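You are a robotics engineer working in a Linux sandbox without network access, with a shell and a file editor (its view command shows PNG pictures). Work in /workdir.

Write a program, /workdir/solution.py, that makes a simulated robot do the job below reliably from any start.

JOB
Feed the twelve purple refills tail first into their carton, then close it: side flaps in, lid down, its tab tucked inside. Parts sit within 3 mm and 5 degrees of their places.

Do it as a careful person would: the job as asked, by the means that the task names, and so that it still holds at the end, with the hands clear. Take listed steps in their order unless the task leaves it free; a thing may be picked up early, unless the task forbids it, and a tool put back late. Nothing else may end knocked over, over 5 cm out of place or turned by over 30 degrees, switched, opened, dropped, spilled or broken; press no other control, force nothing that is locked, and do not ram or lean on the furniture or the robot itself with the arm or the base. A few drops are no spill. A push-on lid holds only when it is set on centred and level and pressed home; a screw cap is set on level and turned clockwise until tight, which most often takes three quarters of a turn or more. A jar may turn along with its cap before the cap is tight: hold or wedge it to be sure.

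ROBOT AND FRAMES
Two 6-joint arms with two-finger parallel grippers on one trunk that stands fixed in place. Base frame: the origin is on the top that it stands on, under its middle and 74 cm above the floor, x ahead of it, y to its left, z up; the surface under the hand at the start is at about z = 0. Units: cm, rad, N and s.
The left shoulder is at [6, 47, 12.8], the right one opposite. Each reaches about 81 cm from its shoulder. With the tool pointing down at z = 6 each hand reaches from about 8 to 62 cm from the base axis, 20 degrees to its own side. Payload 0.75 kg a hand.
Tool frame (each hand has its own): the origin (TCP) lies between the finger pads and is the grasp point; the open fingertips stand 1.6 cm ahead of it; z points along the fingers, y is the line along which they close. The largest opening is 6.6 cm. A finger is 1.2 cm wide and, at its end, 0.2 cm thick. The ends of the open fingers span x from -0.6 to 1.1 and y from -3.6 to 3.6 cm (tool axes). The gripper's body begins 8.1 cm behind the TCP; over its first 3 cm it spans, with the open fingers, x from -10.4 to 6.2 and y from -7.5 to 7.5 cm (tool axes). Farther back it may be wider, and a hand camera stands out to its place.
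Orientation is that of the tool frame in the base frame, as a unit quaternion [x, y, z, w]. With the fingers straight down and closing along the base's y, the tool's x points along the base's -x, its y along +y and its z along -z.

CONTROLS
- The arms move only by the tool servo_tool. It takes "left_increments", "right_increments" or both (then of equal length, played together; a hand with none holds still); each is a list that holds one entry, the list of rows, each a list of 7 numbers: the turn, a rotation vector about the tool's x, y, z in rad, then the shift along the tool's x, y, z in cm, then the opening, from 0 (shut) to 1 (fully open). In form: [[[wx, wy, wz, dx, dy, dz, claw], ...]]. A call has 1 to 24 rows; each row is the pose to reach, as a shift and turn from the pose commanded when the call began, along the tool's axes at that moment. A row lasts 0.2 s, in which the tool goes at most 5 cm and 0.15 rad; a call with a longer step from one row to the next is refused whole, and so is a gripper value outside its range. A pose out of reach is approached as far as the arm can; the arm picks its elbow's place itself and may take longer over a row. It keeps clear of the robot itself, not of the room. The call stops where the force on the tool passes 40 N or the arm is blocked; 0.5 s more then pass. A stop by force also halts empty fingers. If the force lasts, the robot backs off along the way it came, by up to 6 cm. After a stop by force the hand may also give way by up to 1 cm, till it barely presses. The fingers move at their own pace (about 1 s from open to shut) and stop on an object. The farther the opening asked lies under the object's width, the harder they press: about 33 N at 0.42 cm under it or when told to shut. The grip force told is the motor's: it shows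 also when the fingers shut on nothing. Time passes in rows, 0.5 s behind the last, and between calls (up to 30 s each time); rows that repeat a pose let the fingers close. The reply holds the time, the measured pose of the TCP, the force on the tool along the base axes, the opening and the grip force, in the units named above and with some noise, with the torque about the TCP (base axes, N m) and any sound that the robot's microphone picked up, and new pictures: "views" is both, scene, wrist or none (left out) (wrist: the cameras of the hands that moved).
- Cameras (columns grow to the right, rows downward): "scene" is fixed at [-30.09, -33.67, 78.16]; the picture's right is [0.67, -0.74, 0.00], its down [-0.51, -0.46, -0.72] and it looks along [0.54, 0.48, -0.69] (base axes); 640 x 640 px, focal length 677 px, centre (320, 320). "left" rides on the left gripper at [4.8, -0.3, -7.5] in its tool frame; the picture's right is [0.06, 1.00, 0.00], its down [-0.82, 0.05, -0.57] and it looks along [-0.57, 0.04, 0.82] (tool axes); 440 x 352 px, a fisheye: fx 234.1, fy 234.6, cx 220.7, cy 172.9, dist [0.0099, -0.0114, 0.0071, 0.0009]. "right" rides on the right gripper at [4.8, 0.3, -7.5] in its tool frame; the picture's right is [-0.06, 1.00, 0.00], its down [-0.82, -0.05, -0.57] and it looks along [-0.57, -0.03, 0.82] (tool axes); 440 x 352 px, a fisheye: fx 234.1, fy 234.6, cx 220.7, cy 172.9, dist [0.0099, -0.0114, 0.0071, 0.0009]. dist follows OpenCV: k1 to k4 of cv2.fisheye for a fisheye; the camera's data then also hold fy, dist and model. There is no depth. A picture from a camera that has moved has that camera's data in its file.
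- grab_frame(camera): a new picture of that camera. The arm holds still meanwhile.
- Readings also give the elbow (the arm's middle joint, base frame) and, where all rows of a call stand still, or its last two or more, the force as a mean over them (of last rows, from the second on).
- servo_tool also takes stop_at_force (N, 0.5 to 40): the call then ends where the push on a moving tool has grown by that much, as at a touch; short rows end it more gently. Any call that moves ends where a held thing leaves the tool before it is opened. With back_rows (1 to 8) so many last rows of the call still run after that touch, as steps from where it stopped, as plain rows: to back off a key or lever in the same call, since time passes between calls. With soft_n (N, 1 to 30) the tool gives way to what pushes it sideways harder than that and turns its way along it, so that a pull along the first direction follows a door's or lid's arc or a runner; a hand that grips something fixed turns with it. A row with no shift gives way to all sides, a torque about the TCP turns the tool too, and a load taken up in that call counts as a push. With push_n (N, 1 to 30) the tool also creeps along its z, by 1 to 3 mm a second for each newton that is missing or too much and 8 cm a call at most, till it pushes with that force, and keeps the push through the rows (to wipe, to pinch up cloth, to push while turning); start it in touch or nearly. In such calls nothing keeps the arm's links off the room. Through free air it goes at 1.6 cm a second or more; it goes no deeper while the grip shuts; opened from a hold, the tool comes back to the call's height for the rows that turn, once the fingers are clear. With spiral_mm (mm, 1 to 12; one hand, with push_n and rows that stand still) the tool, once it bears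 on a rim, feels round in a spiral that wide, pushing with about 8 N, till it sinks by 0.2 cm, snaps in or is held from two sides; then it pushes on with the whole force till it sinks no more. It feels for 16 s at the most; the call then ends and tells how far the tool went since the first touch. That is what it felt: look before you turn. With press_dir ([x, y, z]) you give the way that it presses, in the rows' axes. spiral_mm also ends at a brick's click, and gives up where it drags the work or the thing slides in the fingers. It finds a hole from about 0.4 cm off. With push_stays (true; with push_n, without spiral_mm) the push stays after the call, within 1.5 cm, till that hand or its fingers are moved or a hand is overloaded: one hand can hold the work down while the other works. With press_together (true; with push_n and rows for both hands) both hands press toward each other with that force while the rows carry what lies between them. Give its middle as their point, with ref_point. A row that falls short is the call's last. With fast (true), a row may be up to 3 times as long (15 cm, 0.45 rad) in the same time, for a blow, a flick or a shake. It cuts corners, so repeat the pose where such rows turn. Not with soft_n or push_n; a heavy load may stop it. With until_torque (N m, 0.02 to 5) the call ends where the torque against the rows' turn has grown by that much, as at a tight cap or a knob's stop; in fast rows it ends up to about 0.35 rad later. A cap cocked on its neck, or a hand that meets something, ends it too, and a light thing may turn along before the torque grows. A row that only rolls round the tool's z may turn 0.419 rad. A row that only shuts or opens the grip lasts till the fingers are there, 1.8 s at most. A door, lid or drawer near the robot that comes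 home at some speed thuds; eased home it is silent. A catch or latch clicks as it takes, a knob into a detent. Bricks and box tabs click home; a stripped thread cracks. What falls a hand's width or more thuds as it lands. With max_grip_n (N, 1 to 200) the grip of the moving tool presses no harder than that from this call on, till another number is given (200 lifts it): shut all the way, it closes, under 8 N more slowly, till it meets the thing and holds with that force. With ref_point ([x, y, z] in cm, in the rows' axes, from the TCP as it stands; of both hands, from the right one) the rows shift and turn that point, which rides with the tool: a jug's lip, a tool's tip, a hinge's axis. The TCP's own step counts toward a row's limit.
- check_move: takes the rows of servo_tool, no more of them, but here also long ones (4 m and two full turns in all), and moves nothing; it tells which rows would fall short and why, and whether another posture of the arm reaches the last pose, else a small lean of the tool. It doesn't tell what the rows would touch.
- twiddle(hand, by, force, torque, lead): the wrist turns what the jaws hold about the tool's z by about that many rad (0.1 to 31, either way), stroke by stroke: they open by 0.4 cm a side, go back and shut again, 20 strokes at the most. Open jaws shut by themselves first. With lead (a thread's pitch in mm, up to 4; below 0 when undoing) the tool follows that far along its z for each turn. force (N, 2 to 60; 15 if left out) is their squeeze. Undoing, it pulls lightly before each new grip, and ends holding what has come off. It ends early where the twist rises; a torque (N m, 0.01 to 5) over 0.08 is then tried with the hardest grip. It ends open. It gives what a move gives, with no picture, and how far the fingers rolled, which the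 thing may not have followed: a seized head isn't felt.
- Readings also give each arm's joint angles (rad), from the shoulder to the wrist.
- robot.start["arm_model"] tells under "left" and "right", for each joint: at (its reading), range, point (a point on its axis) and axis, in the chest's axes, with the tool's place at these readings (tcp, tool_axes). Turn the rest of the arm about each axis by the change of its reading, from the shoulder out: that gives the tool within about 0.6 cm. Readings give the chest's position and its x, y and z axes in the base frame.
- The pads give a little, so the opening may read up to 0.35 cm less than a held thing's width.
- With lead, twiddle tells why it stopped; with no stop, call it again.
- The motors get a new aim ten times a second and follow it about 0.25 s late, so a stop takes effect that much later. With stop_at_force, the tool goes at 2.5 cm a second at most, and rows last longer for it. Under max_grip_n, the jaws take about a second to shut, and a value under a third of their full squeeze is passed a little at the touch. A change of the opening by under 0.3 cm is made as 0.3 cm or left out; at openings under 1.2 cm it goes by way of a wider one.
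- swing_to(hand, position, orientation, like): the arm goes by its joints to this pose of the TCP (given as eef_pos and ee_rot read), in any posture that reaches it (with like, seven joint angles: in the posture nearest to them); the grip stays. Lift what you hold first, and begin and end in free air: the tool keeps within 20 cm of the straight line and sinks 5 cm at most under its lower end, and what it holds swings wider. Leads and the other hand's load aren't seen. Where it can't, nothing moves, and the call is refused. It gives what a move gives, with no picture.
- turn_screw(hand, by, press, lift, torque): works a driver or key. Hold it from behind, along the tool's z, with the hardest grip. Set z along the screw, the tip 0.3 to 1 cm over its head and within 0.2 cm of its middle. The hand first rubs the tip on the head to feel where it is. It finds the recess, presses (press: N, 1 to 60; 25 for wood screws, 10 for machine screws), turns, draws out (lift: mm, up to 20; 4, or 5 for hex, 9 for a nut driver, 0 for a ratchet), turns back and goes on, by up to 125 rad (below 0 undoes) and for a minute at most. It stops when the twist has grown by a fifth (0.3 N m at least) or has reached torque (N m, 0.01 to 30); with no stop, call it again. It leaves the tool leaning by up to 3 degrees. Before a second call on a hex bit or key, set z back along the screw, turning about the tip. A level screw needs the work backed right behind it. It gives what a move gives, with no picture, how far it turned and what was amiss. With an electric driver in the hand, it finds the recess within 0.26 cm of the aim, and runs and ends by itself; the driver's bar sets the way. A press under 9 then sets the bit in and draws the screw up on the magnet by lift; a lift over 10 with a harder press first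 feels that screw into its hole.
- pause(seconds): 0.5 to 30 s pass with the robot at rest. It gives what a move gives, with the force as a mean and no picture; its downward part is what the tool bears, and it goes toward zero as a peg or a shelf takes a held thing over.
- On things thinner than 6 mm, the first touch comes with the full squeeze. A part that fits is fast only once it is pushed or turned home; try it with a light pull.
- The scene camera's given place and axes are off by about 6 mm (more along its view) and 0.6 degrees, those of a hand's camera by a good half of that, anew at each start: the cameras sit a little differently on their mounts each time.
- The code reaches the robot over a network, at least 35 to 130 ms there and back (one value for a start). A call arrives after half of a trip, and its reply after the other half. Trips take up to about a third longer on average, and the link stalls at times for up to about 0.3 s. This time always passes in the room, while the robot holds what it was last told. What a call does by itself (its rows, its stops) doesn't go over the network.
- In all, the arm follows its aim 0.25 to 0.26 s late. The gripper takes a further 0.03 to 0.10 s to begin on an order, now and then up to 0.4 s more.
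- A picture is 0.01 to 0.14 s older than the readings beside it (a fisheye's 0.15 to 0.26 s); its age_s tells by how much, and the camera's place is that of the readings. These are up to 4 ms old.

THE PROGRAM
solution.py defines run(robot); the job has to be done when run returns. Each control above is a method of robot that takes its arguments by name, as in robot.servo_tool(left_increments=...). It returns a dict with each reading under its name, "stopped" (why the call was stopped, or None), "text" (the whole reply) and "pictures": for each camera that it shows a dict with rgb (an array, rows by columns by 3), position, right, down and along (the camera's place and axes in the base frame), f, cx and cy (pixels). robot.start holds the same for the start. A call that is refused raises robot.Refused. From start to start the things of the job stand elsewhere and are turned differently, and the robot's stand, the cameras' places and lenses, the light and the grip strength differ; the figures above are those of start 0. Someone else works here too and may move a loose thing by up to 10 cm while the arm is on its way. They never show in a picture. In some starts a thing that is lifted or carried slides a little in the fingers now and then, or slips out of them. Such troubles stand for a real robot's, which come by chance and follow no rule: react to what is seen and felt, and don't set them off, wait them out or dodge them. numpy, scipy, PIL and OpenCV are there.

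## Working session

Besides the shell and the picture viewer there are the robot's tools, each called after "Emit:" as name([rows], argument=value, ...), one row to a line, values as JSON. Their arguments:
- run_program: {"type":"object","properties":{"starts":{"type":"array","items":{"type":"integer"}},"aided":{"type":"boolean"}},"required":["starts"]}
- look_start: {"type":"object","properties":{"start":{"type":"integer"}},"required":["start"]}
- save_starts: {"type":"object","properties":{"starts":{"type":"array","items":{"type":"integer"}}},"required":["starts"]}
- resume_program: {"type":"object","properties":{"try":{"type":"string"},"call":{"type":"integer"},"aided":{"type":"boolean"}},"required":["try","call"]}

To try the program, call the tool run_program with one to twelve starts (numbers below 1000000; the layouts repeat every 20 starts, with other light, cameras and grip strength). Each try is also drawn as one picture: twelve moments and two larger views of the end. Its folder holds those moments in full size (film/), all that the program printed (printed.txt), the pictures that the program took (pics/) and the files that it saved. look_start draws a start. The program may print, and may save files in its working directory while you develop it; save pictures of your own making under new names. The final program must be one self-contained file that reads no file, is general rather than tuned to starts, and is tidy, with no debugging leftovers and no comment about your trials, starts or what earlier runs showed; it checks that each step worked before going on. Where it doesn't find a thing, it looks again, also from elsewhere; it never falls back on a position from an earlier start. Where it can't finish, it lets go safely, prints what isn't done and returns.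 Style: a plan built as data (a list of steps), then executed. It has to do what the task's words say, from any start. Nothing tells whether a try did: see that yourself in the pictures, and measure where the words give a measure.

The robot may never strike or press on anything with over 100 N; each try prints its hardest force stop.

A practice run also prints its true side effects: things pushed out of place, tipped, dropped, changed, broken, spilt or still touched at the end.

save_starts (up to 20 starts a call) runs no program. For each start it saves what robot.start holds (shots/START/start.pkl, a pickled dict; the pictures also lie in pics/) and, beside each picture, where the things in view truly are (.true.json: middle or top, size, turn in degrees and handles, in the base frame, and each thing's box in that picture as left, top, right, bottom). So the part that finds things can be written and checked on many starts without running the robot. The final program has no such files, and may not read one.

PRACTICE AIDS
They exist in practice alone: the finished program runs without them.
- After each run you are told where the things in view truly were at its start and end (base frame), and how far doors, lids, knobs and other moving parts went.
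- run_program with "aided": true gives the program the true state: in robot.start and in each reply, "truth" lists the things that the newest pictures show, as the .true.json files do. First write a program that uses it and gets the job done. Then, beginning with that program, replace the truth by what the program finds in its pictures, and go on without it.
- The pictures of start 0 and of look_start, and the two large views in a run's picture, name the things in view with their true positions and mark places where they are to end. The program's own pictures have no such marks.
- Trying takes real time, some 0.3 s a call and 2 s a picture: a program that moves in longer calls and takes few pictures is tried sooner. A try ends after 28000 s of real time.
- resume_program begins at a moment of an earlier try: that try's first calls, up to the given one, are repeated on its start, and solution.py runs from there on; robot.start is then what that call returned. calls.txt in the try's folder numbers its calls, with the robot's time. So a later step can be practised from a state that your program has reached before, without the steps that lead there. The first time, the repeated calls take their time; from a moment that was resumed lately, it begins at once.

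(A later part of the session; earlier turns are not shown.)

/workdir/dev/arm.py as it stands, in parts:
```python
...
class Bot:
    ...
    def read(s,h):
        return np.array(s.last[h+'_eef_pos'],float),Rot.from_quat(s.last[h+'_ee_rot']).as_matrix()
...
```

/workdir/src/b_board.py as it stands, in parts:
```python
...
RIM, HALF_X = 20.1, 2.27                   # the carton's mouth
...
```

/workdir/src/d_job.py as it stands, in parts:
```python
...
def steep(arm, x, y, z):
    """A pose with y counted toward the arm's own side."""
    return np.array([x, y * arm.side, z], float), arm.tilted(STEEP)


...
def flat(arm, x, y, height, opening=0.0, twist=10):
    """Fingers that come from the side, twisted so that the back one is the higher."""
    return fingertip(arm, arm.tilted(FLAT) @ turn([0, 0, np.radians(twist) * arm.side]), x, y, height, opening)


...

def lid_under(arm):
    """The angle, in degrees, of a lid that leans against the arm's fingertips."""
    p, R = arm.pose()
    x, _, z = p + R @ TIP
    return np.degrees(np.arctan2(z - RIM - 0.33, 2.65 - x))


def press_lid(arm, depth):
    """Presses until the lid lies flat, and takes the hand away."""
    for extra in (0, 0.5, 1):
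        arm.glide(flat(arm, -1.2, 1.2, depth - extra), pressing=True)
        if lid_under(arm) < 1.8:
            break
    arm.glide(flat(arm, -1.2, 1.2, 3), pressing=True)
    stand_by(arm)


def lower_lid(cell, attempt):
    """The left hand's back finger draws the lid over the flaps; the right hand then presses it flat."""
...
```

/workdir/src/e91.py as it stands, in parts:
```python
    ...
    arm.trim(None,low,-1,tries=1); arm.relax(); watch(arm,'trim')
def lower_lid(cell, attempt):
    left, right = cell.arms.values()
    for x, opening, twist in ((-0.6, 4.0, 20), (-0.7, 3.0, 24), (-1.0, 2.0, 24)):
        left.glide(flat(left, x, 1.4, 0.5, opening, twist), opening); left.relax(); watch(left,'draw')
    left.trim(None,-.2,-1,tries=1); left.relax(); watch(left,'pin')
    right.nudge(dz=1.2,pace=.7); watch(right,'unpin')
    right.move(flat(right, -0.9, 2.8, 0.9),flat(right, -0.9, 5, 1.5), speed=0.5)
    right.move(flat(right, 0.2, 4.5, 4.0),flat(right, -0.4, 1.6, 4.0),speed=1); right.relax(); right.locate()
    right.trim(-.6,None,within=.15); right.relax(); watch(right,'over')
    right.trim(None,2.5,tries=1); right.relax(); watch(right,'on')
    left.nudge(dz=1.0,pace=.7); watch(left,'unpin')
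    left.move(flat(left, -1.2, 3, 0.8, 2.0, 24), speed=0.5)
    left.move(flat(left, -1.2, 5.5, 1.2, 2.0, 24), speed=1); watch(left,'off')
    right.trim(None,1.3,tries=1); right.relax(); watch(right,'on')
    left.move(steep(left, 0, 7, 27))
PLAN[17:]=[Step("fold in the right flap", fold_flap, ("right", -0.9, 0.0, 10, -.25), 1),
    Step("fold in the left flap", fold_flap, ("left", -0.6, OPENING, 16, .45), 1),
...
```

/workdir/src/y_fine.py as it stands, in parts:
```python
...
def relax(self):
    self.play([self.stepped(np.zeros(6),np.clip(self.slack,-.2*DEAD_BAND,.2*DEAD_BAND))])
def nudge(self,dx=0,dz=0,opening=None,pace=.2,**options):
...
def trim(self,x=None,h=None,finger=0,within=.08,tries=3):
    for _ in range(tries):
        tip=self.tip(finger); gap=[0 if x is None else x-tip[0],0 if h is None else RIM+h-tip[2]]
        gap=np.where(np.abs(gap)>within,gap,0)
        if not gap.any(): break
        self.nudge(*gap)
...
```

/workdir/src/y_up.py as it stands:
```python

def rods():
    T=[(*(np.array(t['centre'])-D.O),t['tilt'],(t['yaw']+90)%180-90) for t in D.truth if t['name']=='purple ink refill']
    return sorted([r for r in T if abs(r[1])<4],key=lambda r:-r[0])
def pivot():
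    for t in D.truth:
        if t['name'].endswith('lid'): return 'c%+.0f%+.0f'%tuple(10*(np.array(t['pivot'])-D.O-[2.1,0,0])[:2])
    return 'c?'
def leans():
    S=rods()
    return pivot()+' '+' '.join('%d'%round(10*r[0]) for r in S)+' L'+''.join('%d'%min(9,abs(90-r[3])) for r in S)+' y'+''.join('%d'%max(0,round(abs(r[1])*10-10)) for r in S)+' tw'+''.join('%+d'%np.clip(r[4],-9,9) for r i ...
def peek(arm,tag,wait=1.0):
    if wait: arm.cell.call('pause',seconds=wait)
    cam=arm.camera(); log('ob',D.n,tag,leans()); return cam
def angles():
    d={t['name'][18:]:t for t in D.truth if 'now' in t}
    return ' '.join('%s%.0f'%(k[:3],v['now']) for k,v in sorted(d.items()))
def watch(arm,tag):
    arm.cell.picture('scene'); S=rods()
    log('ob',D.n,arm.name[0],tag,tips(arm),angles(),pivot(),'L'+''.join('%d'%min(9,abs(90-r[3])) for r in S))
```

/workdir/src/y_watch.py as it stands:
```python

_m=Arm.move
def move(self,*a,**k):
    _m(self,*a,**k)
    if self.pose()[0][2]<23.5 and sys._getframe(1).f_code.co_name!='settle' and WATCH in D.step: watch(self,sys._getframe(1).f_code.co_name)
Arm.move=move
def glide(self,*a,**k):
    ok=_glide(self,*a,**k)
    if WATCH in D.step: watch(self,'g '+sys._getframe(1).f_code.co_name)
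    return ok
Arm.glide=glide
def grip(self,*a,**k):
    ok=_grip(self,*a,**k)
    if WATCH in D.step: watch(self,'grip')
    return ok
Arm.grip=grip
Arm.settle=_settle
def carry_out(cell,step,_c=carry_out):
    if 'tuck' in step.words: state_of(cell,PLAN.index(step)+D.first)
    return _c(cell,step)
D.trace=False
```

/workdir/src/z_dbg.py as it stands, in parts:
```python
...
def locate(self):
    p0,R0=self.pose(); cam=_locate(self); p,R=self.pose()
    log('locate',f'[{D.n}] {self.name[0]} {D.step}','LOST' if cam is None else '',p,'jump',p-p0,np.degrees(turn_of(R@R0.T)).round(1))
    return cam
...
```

Emit:
resume_program(try="128_start1021", call=437, aided=true)

```text
start 1021: the program ran to its end; ended at 631 s after 67 calls; force stops 0; side effects: dozen lid is still touched; picture: runs/135_start1021/film.png
truly, at the start (base frame, cm): purple ink refill middle [14.8, 14.0, 10.3], turned 180.0 degrees; purple ink refill middle [22.8, 14.0, 10.3], turned 180.0 degrees; purple ink refill middle [14.8, 18.5, 10.3], turned 180.0 degrees; purple ink refill middle [22.8, 18.5, 10.3], turned 180.0 degrees; purple ink refill middle [14.8, 23.0, 10.3], turned 180.0 degrees; purple ink refill middle [22.8, 23.0, 10.3], turned 180.0 degrees; purple ink refill middle [14.8, -13.0, 10.3], turned 180.0 degrees; purple ink refill middle [22.8, -13.0, 10.3], turned 180.0 degrees; purple ink refill middle [14.8, -17.5, 10.3], turned 180.0 degrees; purple ink refill middle [22.8, -17.5, 10.3], turned 180.0 degrees; purple ink refill middle [14.8, -22.0, 10.3], turned 180.0 degrees; purple ink refill middle [22.8, -22.0, 10.3], turned 180.0 degrees; purple ink carton tuck tab middle [23.4, 0.5, 24.1], turned to 12.0 degrees (shut 100.0, open 0.0);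 purple ink carton lid middle [22.0, 0.5, 21.7], turned to 122.0 degrees (shut 0.0, open 150.0); purple ink carton left flap middle [19.0, 3.6, 21.1], turned to 112.0 degrees (shut 0.0, open 140.0); purple ink carton right flap middle [19.0, -2.7, 21.0], turned to 118.0 degrees (shut 0.0, open 140.0)
truly, at the end (base frame, cm): purple ink refill middle [17.6, -0.7, 10.5], turned -1.0 degrees; purple ink refill middle [17.1, -0.7, 10.5], turned 1.0 degrees; purple ink refill middle [18.1, -0.7, 10.5], turned -1.0 degrees; purple ink refill middle [17.9, 1.7, 10.5], turned -1.0 degrees; purple ink carton right flap middle [19.0, -1.1, 20.3], turned to 4.8 degrees (shut 0.0, open 140.0); purple ink carton lid middle [19.1, 0.5, 21.0], turned to 20.8 degrees (shut 0.0, open 150.0); purple ink carton tuck tab middle [16.4, 0.5, 21.9], turned to 12.6 degrees (shut 100.0, open 0.0); purple ink carton left flap middle [19.0, 2.2, 20.3], turned to 4.8 degrees (shut 0.0, open 140.0); purple ink refill carton middle [18.8, 0.5, 10.7], turned -91.0 degrees; refill packing board middle [18.8, 0.5, 3.5], turned -90.0 degrees; refill carton leaflet middle [42.3, -3.3, 13.3], turned -80.0 degrees
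truly, parts that move: purple ink carton tuck tab turns from 100 (shut) to 0 (open) degrees: 12 at the start, 12 to 12.6 on the way, 12.6 at the end; purple ink carton lid turns from 0 (shut) to 150 (open) degrees: 122 at the start, 20.5 to 125.4 on the way, 20.8 at the end; purple ink carton left flap turns from 0 (shut) to 140 (open) degrees: 112 at the start, -0 to 112.7 on the way, 4.8 at the end; purple ink carton right flap turns from 0 (shut) to 140 (open) degrees: 118 at the start, -0 to 118.1 on the way, 4.8 at the end
Done: twelve refills are in the carton, and it is closed.
lef 4.8 lid 20.5 rig 4.8 tuc 12.6 [2.1 0. ]
```

```bash
cd /workdir; cd runs/135_start1021; cat ob.txt nudge.txt; ls state*
```

```text
450 r down T[-0.93 -1.44  0.95] lef113 lid125 rig35 tuc12 c-1+2 L000000000000
453 r trim T[-0.98 -1.17  0.13] lef113 lid125 rig0 tuc12 c-1+0 L000000000000
468 l down F[-0.53  0.87] B[5.81 2.55] w6.60 0N lef32 lid125 rig-0 tuc12 c-1+0 L00000000000
471 l trim F[-0.49  0.52] B[5.87 2.15] w6.60 0N lef17 lid125 rig-0 tuc12 c-1+0 L00000000000
474 l draw F[-0.53  0.61] B[3.26 1.89] w4.03 0N lef17 lid99 rig-0 tuc13 c-1+0 L00000000000
477 l draw F[-0.69  0.68] B[2.05 1.83] w3.01 0N lef18 lid76 rig-0 tuc13 c-1+0 L00000000000
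480 l draw F[-0.71  0.6 ] B[1.12 1.37] w2.01 1N lef14 lid50 rig-0 tuc13 c-2+1 L1111111111
483 l pin F[-0.63  0.3 ] B[1.3  1.09] w2.11 3N lef3 lid49 rig-0 tuc13 c-2+1 L0000000000
485 r unpin T[-1.06 -1.3   0.86] lef0 lid55 rig16 tuc13 c-4+2 L66665554422
492 r over T[-0.54 -1.58  3.73] lef-0 lid45 rig12 tuc13 c-6+1 L77665543
495 r on T[-0.51 -1.37  2.44] lef-0 lid40 rig10 tuc13 c-5+1 L77665543
497 l unpin F[-0.99  0.65] B[0.84 1.42] w2.01 0N lef9 lid39 rig9 tuc13 c-5+0 L66655543
500 l off F[-1.17  1.54] B[0.66 2.31] w2.01 0N lef9 lid39 rig9 tuc13 c-4+0 L6655443
503 r on T[-0.43 -1.13  1.41] lef5 lid20 rig5 tuc13 c-0+0 L3321
451 r 0.00 -1.20 [-0.06  0.27 -0.83] [ 1.1 -3.5 -8.5  1.3 -0.3  4.4] [ -0.3  23.1  -1.8  13.1   9.8 -16.3]
469 l 0.00 -0.42 [ 0.06 -0.05 -0.29] [  2.8  -5.1 -11.3   8.5   0.6  -6.7] [ 1.7  5.5 -0.6 -2.7 -5.7  8.3]
481 l 0.00 -0.80 [ 0.12 -0.13 -0.27] [12.   3.2  0.3  6.  -2.1 -7.1] [-5.5 11.  -5.  -6.   9.8  9.2]
484 r 0.00 1.20 [-0.1  -0.16  0.75] [  1.7 -24.5  -6.8  22.8  -0.8 -18.5] [  1.3 -17.9  -0.4 -13.1  -2.6   8.8]
490 r -0.38 0.00 [-0.32  0.13  0.07] [  5.   -9.4 -14.5  -1.2   2.6  -1.7] [ 9.2 -0.7  0.5  8.2 -4.8 -3.6]
493 r 0.00 -1.23 [ 0.05  0.26 -1.21] [  3.1  -5.2 -12.7   1.1  -2.3   4.3] [  1.1  26.3  -2.1 -11.2   0.5   6.8]
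496 l 0.00 1.00 [-0.22  0.02  0.42] [  0.7 -21.1  -2.9   0.8   5.6   1.3] [  8.5 -10.8   3.3  17.3  -9.1 -16.4]
501 r 0.00 -1.22 [ 0.14  0.26 -1.02] [  2.8  -2.6 -10.6   1.3  -1.3  -4.1] [-0.5 24.8 -1.3 13.1 -0.5 -3.7]
state_20_504.txt
```

```bash
cd /workdir; python3 - <<'EOF'
s=open('src/e91.py').read()
a=s.index('def lower_lid'); b=s.index('PLAN[17:]')
s=s[:a]+'''def lower_lid(cell, attempt):
    left, right = cell.arms.values()
    for x, h, opening, twist in ((-0.6, .45, 4.0, 20), (-0.7, .45, 3.0, 24), (-0.85, .45, 2.3, 24), (-2.45, 2.0, 2.3, 24)):
        left.glide(flat(left, x, 1.4, h, opening, twist), opening); watch(left,'draw')
    left.relax(); left.trim(None,2.35,1,tries=2); left.relax(); watch(left,'down')
    right.nudge(dz=1.0,pace=.7); watch(right,'unpin')
    right.move(flat(right, -0.9, 2.8, 0.7,0,18),flat(right, -0.9, 5, 1.5), speed=0.5); watch(right,'out')
    right.move(flat(right, 0.2, 4.5, 3.6),flat(right, -0.4, 1.6, 3.6),speed=1); right.relax(); right.locate()
    right.trim(-.6,None,within=.15); right.relax(); watch(right,'over')
    right.trim(None,2.4,tries=1); right.relax(); watch(right,'on')
    left.move(flat(left, -2.8, 3, 1.9, 2.3, 24), flat(left, -2.8, 5.5, 2, 2.3, 24), speed=0.5); watch(left,'off')
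    right.trim(None,1.3,tries=1); right.relax(); watch(right,'on')
    left.move(steep(left, 0, 7, 27))
'''+s[b:].replace('10, -.25), 1','18, -.15), 1')
open('src/e91.py','w').write(s)
s=open('src/y_fine.py').read()
a=s.index(",1e3*np"); b=s.index("\n",a)
s=s[:a]+')'+s[b:]
open('src/y_fine.py','w').write(s)
EOF
./mk.sh a_geo.py b_board.py c_arm.py d_job.py z_dbg.py y_up.py y_watch.py y_fine.py s_state.py e91.py
```

```text
(no output)
```

Emit:
resume_program(try="128_start1021", call=437, aided=true)

```text
start 1021: the program ran to its end; ended at 631 s after 67 calls; force stops 0; side effects: dozen lid is still touched; picture: runs/136_start1021/film.png
truly, at the start (base frame, cm): purple ink refill middle [14.8, 14.0, 10.3], turned 180.0 degrees; purple ink refill middle [22.8, 14.0, 10.3], turned 180.0 degrees; purple ink refill middle [14.8, 18.5, 10.3], turned 180.0 degrees; purple ink refill middle [22.8, 18.5, 10.3], turned 180.0 degrees; purple ink refill middle [14.8, 23.0, 10.3], turned 180.0 degrees; purple ink refill middle [22.8, 23.0, 10.3], turned 180.0 degrees; purple ink refill middle [14.8, -13.0, 10.3], turned 180.0 degrees; purple ink refill middle [22.8, -13.0, 10.3], turned 180.0 degrees; purple ink refill middle [14.8, -17.5, 10.3], turned 180.0 degrees; purple ink refill middle [22.8, -17.5, 10.3], turned 180.0 degrees; purple ink refill middle [14.8, -22.0, 10.3], turned 180.0 degrees; purple ink refill middle [22.8, -22.0, 10.3], turned 180.0 degrees; purple ink carton tuck tab middle [23.4, 0.5, 24.1], turned to 12.0 degrees (shut 100.0, open 0.0); purple ink carton lid middle [22.0, 0.5, 21.7], turned to 122.0 degrees (shut 0.0, open 150.0); purple ink carton left flap middle [19.0, 3.6, 21.1], turned to 112.0 degrees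 (shut 0.0, open 140.0); purple ink carton right flap middle [19.0, -2.7, 21.0], turned to 118.0 degrees (shut 0.0, open 140.0)
truly, at the end (base frame, cm): purple ink refill middle [17.7, -0.8, 10.5], turned 0.0 degrees; purple ink refill middle [17.1, -0.8, 10.5], turned 0.0 degrees; purple ink refill middle [18.2, -0.8, 10.5], turned -1.0 degrees; purple ink refill middle [17.9, 1.6, 10.5], turned 0.0 degrees; purple ink carton right flap middle [19.0, -1.2, 20.3], turned to 4.6 degrees (shut 0.0, open 140.0); purple ink carton tuck tab middle [16.4, 0.5, 21.8], turned to 12.4 degrees (shut 100.0, open 0.0); purple ink carton lid middle [19.1, 0.5, 21.0], turned to 19.3 degrees (shut 0.0, open 150.0); purple ink carton left flap middle [19.0, 2.1, 20.3], turned to 4.6 degrees (shut 0.0, open 140.0); purple ink refill carton middle [18.9, 0.5, 10.7], turned -90.0 degrees; refill packing board middle [18.8, 0.5, 3.5], turned -90.0 degrees; refill carton leaflet middle [42.3, -3.3, 13.3], turned -80.0 degrees
truly, parts that move: purple ink carton tuck tab turns from 100 (shut) to 0 (open) degrees: 12 at the start, 12 to 12.4 on the way, 12.4 at the end; purple ink carton lid turns from 0 (shut) to 150 (open) degrees: 122 at the start, 18.8 to 125.4 on the way, 19.3 at the end; purple ink carton left flap turns from 0 (shut) to 140 (open) degrees: 112 at the start, 4.5 to 112.7 on the way, 4.6 at the end; purple ink carton right flap turns from 0 (shut) to 140 (open) degrees: 118 at the start, -0 to 118.1 on the way, 4.6 at the end
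Done: twelve refills are in the carton, and it is closed.
lef 4.5 lid 18.8 rig 4.5 tuc 12.4 [2.1 0. ]
```

```bash
cd /workdir; cd runs/136_start1021; cat ob.txt nudge.txt; ls state*
```

```text
450 r down T[-0.88 -1.49  0.88] lef113 lid125 rig32 tuc12 c-1+1 L000000000000
453 r trim T[-0.81 -1.27  0.12] lef113 lid125 rig-0 tuc12 c-1+0 L000000000000
468 l down F[-0.56  0.83] B[5.79 2.52] w6.60 0N lef34 lid125 rig0 tuc12 c-1-3 L000000000
471 l trim F[-0.47  0.6 ] B[5.89 2.25] w6.60 0N lef20 lid125 rig1 tuc12 c-1+0 L0000000000
473 l draw F[-0.65  0.54] B[3.14 1.81] w4.03 0N lef15 lid98 rig1 tuc12 c-1+0 L0000000000
475 l draw F[-0.63  0.51] B[2.11 1.65] w3.01 0N lef13 lid77 rig1 tuc12 c-1+0 L0000000000
477 l draw F[-0.82  0.41] B[1.39 1.33] w2.42 0N lef9 lid56 rig1 tuc12 c-2+0 L0000000000
479 l draw F[-2.28  1.81] B[-0.04  2.74] w2.45 0N lef15 lid53 rig-0 tuc12 c-5+1 L76655543
484 l down F[-2.28  1.57] B[-0.04  2.49] w2.45 1N lef13 lid49 rig-0 tuc12 c-4+1 L66555442
486 r unpin T[-0.96 -1.28  0.62] lef14 lid50 rig14 tuc12 c-4+2 L666655442
488 r out T[-1.03 -4.97  2.09] lef12 lid47 rig12 tuc12 c-5+0 L766655543
495 r over T[-0.64 -1.56  3.32] lef12 lid46 rig12 tuc12 c-5+0 L6665543
498 r on T[-0.72 -1.4   2.4 ] lef8 lid33 rig8 tuc12 c-0+0 L54321
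500 l off F[-3.15  1.95] B[-0.94  2.85] w2.42 0N lef8 lid34 rig8 tuc12 c-0+0 L5443321
503 r on T[-0.62 -1.16  1.34] lef4 lid19 rig4 tuc12 c-0+0 L3321
451 r 0.00 -1.03 [ 0.02  0.21 -0.78]
469 l 0.00 -0.38 [ 0.05 -0.01 -0.21]
481 l 0.00 -0.36 [ 0.   -0.1  -0.06]
482 l 0.00 -0.29 [ 0.06 -0.13 -0.1 ]
485 r 0.00 1.00 [-0.06 -0.11  0.44]
492 r -0.24 0.00 [-0.02  0.05  0.04]
493 r -0.22 0.00 [-0.25  0.08  0.01]
496 r 0.00 -0.92 [-0.02  0.2  -0.8 ]
501 r 0.00 -1.15 [ 0.11  0.24 -1.  ]
state_20_504.txt
```

```bash
cd /workdir; python3 - <<'EOF'
s=open('src/e91.py').read()
a=s.index('def lower_lid'); b=s.index('PLAN[17:]')
s=s[:a]+'''def lid_under(arm):
    x,_,z=arm.tip(1); x,z=2.08-x,z-RIM-.1
    return np.degrees(np.arctan2(z,x)-np.arcsin(min(1,.2/np.hypot(x,z))))
def lower_lid(cell, attempt):
    left, right = cell.arms.values()
    for x, h, opening, twist in ((-0.6, .45, 4.0, 20), (-0.75, .42, 3.0, 26), (-0.85, .35, 2.5, 30), (-0.9, .3, 1.95, 30)):
        left.glide(flat(left, x, 1.4, h, opening, twist), opening); watch(left,'draw %.0f'%lid_under(left))
    left.relax()
    right.nudge(dz=1.0,pace=.7); watch(right,'unpin')
    right.move(flat(right, -1.0, 2.8, 0.6,0,18),flat(right, -1.0, 5, 1.0,0,18), speed=0.5); watch(right,'out')
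    right.move(flat(right, -1, 5, 3.6),flat(right, -0.6, 1.6, 3.6),speed=1); right.relax(); right.locate()
    right.trim(-.6,None,within=.2); right.relax(); watch(right,'over')
    right.trim(None,2.5,tries=1); right.relax(); watch(right,'on')
    left.nudge(dz=.7,pace=.7); watch(left,'unpin')
    left.move(flat(left, -1.0, 3, .7, 1.95, 30), flat(left, -1.0, 5.5, 1.2, 1.95, 30), speed=0.5); watch(left,'off')
    right.trim(None,1.3,tries=1); right.relax(); watch(right,'on %.0f'%lid_under(right))
    left.move(steep(left, 0, 7, 27))
'''+s[b:]
open('src/e91.py','w').write(s)
EOF
./mk.sh a_geo.py b_board.py c_arm.py d_job.py z_dbg.py y_up.py y_watch.py y_fine.py s_state.py e91.py
```

```text
(no output)
```

Emit:
resume_program(try="128_start1021", call=437, aided=true)

```text
start 1021: the program ran to its end; ended at 630 s after 65 calls; force stops 0; side effects: dozen lid is still touched; picture: runs/137_start1021/film.png
truly, at the start (base frame, cm): purple ink refill middle [14.8, 14.0, 10.3], turned 180.0 degrees; purple ink refill middle [22.8, 14.0, 10.3], turned 180.0 degrees; purple ink refill middle [14.8, 18.5, 10.3], turned 180.0 degrees; purple ink refill middle [22.8, 18.5, 10.3], turned 180.0 degrees; purple ink refill middle [14.8, 23.0, 10.3], turned 180.0 degrees; purple ink refill middle [22.8, 23.0, 10.3], turned 180.0 degrees; purple ink refill middle [14.8, -13.0, 10.3], turned 180.0 degrees; purple ink refill middle [22.8, -13.0, 10.3], turned 180.0 degrees; purple ink refill middle [14.8, -17.5, 10.3], turned 180.0 degrees; purple ink refill middle [22.8, -17.5, 10.3], turned 180.0 degrees; purple ink refill middle [14.8, -22.0, 10.3], turned 180.0 degrees; purple ink refill middle [22.8, -22.0, 10.3], turned 180.0 degrees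; purple ink carton tuck tab middle [23.4, 0.5, 24.1], turned to 12.0 degrees (shut 100.0, open 0.0); purple ink carton lid middle [22.0, 0.5, 21.7], turned to 122.0 degrees (shut 0.0, open 150.0); purple ink carton left flap middle [19.0, 3.6, 21.1], turned to 112.0 degrees (shut 0.0, open 140.0); purple ink carton right flap middle [19.0, -2.7, 21.0], turned to 118.0 degrees (shut 0.0, open 140.0)
truly, at the end (base frame, cm): purple ink refill middle [17.6, -0.7, 10.5], turned 0.0 degrees; purple ink refill middle [17.0, -0.7, 10.5], turned 0.0 degrees; purple ink refill middle [18.1, -0.7, 10.5], turned -1.0 degrees; purple ink refill middle [17.9, 1.7, 10.5], turned -1.0 degrees; purple ink carton right flap middle [18.9, -1.1, 20.3], turned to 4.7 degrees (shut 0.0, open 140.0); purple ink carton lid middle [19.1, 0.6, 21.0], turned to 19.9 degrees (shut 0.0, open 150.0); purple ink carton tuck tab middle [16.4, 0.6, 21.8], turned to 12.5 degrees (shut 100.0, open 0.0); purple ink carton left flap middle [18.9, 2.2, 20.3], turned to 4.7 degrees (shut 0.0, open 140.0); purple ink refill carton middle [18.8, 0.6, 10.7], turned -90.0 degrees; refill packing board middle [18.8, 0.5, 3.5], turned -90.0 degrees; refill carton leaflet middle [42.3, -3.3, 13.3], turned -80.0 degrees
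truly, parts that move: purple ink carton tuck tab turns from 100 (shut) to 0 (open) degrees: 12 at the start, 12 to 12.5 on the way, 12.5 at the end; purple ink carton lid turns from 0 (shut) to 150 (open) degrees: 122 at the start, 19.1 to 125.4 on the way, 19.9 at the end; purple ink carton left flap turns from 0 (shut) to 140 (open) degrees: 112 at the start, 2.3 to 112.7 on the way, 4.7 at the end; purple ink carton right flap turns from 0 (shut) to 140 (open) degrees: 118 at the start, -0 to 118.1 on the way, 4.7 at the end
Done: twelve refills are in the carton, and it is closed.
lef 4.5 lid 19.1 rig 4.5 tuc 12.5 [2. 0.]
```

```bash
cd /workdir; cd runs/137_start1021; cat ob.txt nudge.txt; ls state*
```

```text
452 r down T[-0.89 -1.42  0.94] lef113 lid125 rig36 tuc12 c-1+1 L000000000000
455 r trim T[-0.91 -1.16  0.16] lef113 lid125 rig-0 tuc12 c-1+0 L000000000000
470 l down F[-0.54  0.94] B[5.82 2.58] w6.60 0N lef33 lid125 rig-0 tuc12 c-1+0 L000000000
473 l trim F[-0.47  0.53] B[5.9  2.15] w6.60 0N lef17 lid125 rig-0 tuc12 c-1+0 L0000000000
475 l draw 116 F[-0.66  0.52] B[3.13 1.78] w4.03 0N lef15 lid99 rig-0 tuc12 c-1+0 L0000000000
477 l draw 83 F[-0.75  0.41] B[2.08 1.72] w3.16 0N lef8 lid76 rig-0 tuc12 c-1+0 L0000000000
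479 l draw 58 F[-0.83  0.36] B[1.4  1.54] w2.57 0N lef3 lid59 rig-0 tuc12 c-2+0 L0000000000
481 l draw 43 F[-0.74  0.48] B[0.97 1.41] w1.98 1N lef8 lid47 rig-0 tuc12 c-2+1 L0000000000
484 r unpin T[-1.02 -1.25  0.6 ] lef8 lid48 rig13 tuc12 c-3+2 L11111111111
486 r out T[-1.07 -4.98  1.64] lef7 lid44 rig11 tuc12 c-3+1 L6665554432
491 r over T[-0.44 -1.65  3.33] lef6 lid43 rig11 tuc12 c-3+1 L66554432
494 r on T[-0.49 -1.53  2.48] lef7 lid36 rig9 tuc12 c-1+1 L5444331
496 l unpin F[-1.12  0.71] B[0.56 1.63] w1.95 0N lef9 lid38 rig9 tuc12 c-2+1 L5544332
498 l off F[-1.13  1.62] B[0.56 2.52] w1.95 0N lef9 lid37 rig9 tuc12 c-1+0 L5443321
501 r on 20 T[-0.39 -1.33  1.21] lef4 lid19 rig4 tuc12 c-1+0 L3321
453 r 0.00 -1.09 [-0.08  0.25 -0.8 ]
471 l 0.00 -0.49 [ 0.06 -0.06 -0.5 ]
483 r 0.00 1.00 [-0.08 -0.1   0.43]
492 r 0.00 -0.83 [-0.03  0.16 -0.72]
495 l 0.00 0.70 [-0.16  0.08  0.26]
499 r 0.00 -1.23 [ 0.11  0.23 -1.24]
state_20_502.txt
```

```bash
cd /workdir && ls && wc -l src/*.py final_v2.py && cat mk.sh
```

```text
__pycache__
ba.pkl
ba.py
cl.sh
cy.py
dev
dump.py
fc.py
final_v1.py
final_v2.py
fl.py
fs.py
ft.py
fu.py
hs.py
ik.py
lib.py
mk.sh
mont.py
ob2.py
obs.py
ov.py
pics
pv.py
runs
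score.py
shots
show.py
sim1.py
sim2.py
sim3.py
solution.py
src
src_old1
src_old2
src_old3
st.sh
start0
sw.py
sx.py
sy.py
t1.py
t10.py
t11.py
t12.py
t13.py
t14.py
t15.py
t16.py
t17.py
t18.py
t19.py
t2.py
t20.py
t21.py
t22.py
t23.py
t24.py
t25.py
t26.py
t27.py
t28.py
t29.py
t3.py
t30.py
t31.py
t32.py
t33.py
t34.py
t35.py
t36.py
t37.py
t38.py
t39.py
t4.py
t40.py
t41.py
t42.py
t43.py
t44.py
t45.py
t46.py
t47.py
t48.py
t49.py
t5.py
t50.py
t51.py
t52.py
t53.py
t54.py
t55.py
t6.py
t7.py
t8.py
t9.py
tl.py
tv.py
v
v.png
vw.py
   126 src/a_geo.py
   193 src/b_board.py
   318 src/c_arm.py
   426 src/d_job.py
    54 src/e10.py
    17 src/e11.py
    42 src/e12.py
    19 src/e13.py
    58 src/e14.py
    59 src/e15.py
     9 src/e16.py
    17 src/e17.py
    18 src/e18.py
    12 src/e19.py
    16 src/e20.py
    15 src/e21.py
    19 src/e22.py
    58 src/e23.py
    85 src/e24.py
    23 src/e25.py
    22 src/e26.py
    13 src/e27.py
    79 src/e28.py
    10 src/e29.py
     1 src/e30.py
     9 src/e31.py
     1 src/e32.py
    16 src/e33.py
    16 src/e34.py
    45 src/e35.py
    56 src/e36.py
    34 src/e37.py
    17 src/e38.py
    14 src/e39.py
    56 src/e40.py
    66 src/e41.py
    22 src/e42.py
    21 src/e43.py
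    23 src/e44.py
    10 src/e45.py
    28 src/e46.py
    56 src/e47.py
    22 src/e48.py
    23 src/e49.py
    45 src/e5.py
    55 src/e50.py
    14 src/e51.py
    46 src/e52.py
    32 src/e53.py
    12 src/e54.py
    21 src/e55.py
    67 src/e56.py
     7 src/e57.py
    85 src/e58.py
    15 src/e59.py
    19 src/e60.py
   127 src/e61.py
    25 src/e62.py
     1 src/e62a.py
    21 src/e63.py
    70 src/e64.py
    77 src/e65.py
    86 src/e66.py
    95 src/e67.py
    94 src/e68.py
    15 src/e69.py
    29 src/e7.py
    88 src/e70.py
   108 src/e71.py
   108 src/e72.py
    29 src/e73.py
     7 src/e74.py
    18 src/e75.py
    99 src/e76.py
    19 src/e77.py
   136 src/e78.py
    27 src/e79.py
    34 src/e8.py
   112 src/e80.py
    99 src/e81.py
    99 src/e82.py
   107 src/e83.py
    16 src/e84.py
    15 src/e85.py
    21 src/e86.py
    25 src/e87.py
    26 src/e88.py
    27 src/e89.py
    19 src/e9.py
     2 src/e90.py
    37 src/e91.py
     1 src/s_state.py
    34 src/y_close.py
    20 src/y_fill.py
    26 src/y_fine.py
    11 src/y_lean.py
    29 src/y_ob.py
    20 src/y_up.py
    21 src/y_watch.py
   114 src/z_dbg.py
  1063 final_v2.py
  5919 total
#!/bin/sh
cd /workdir/src; cat "$@" > ../solution.py
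```

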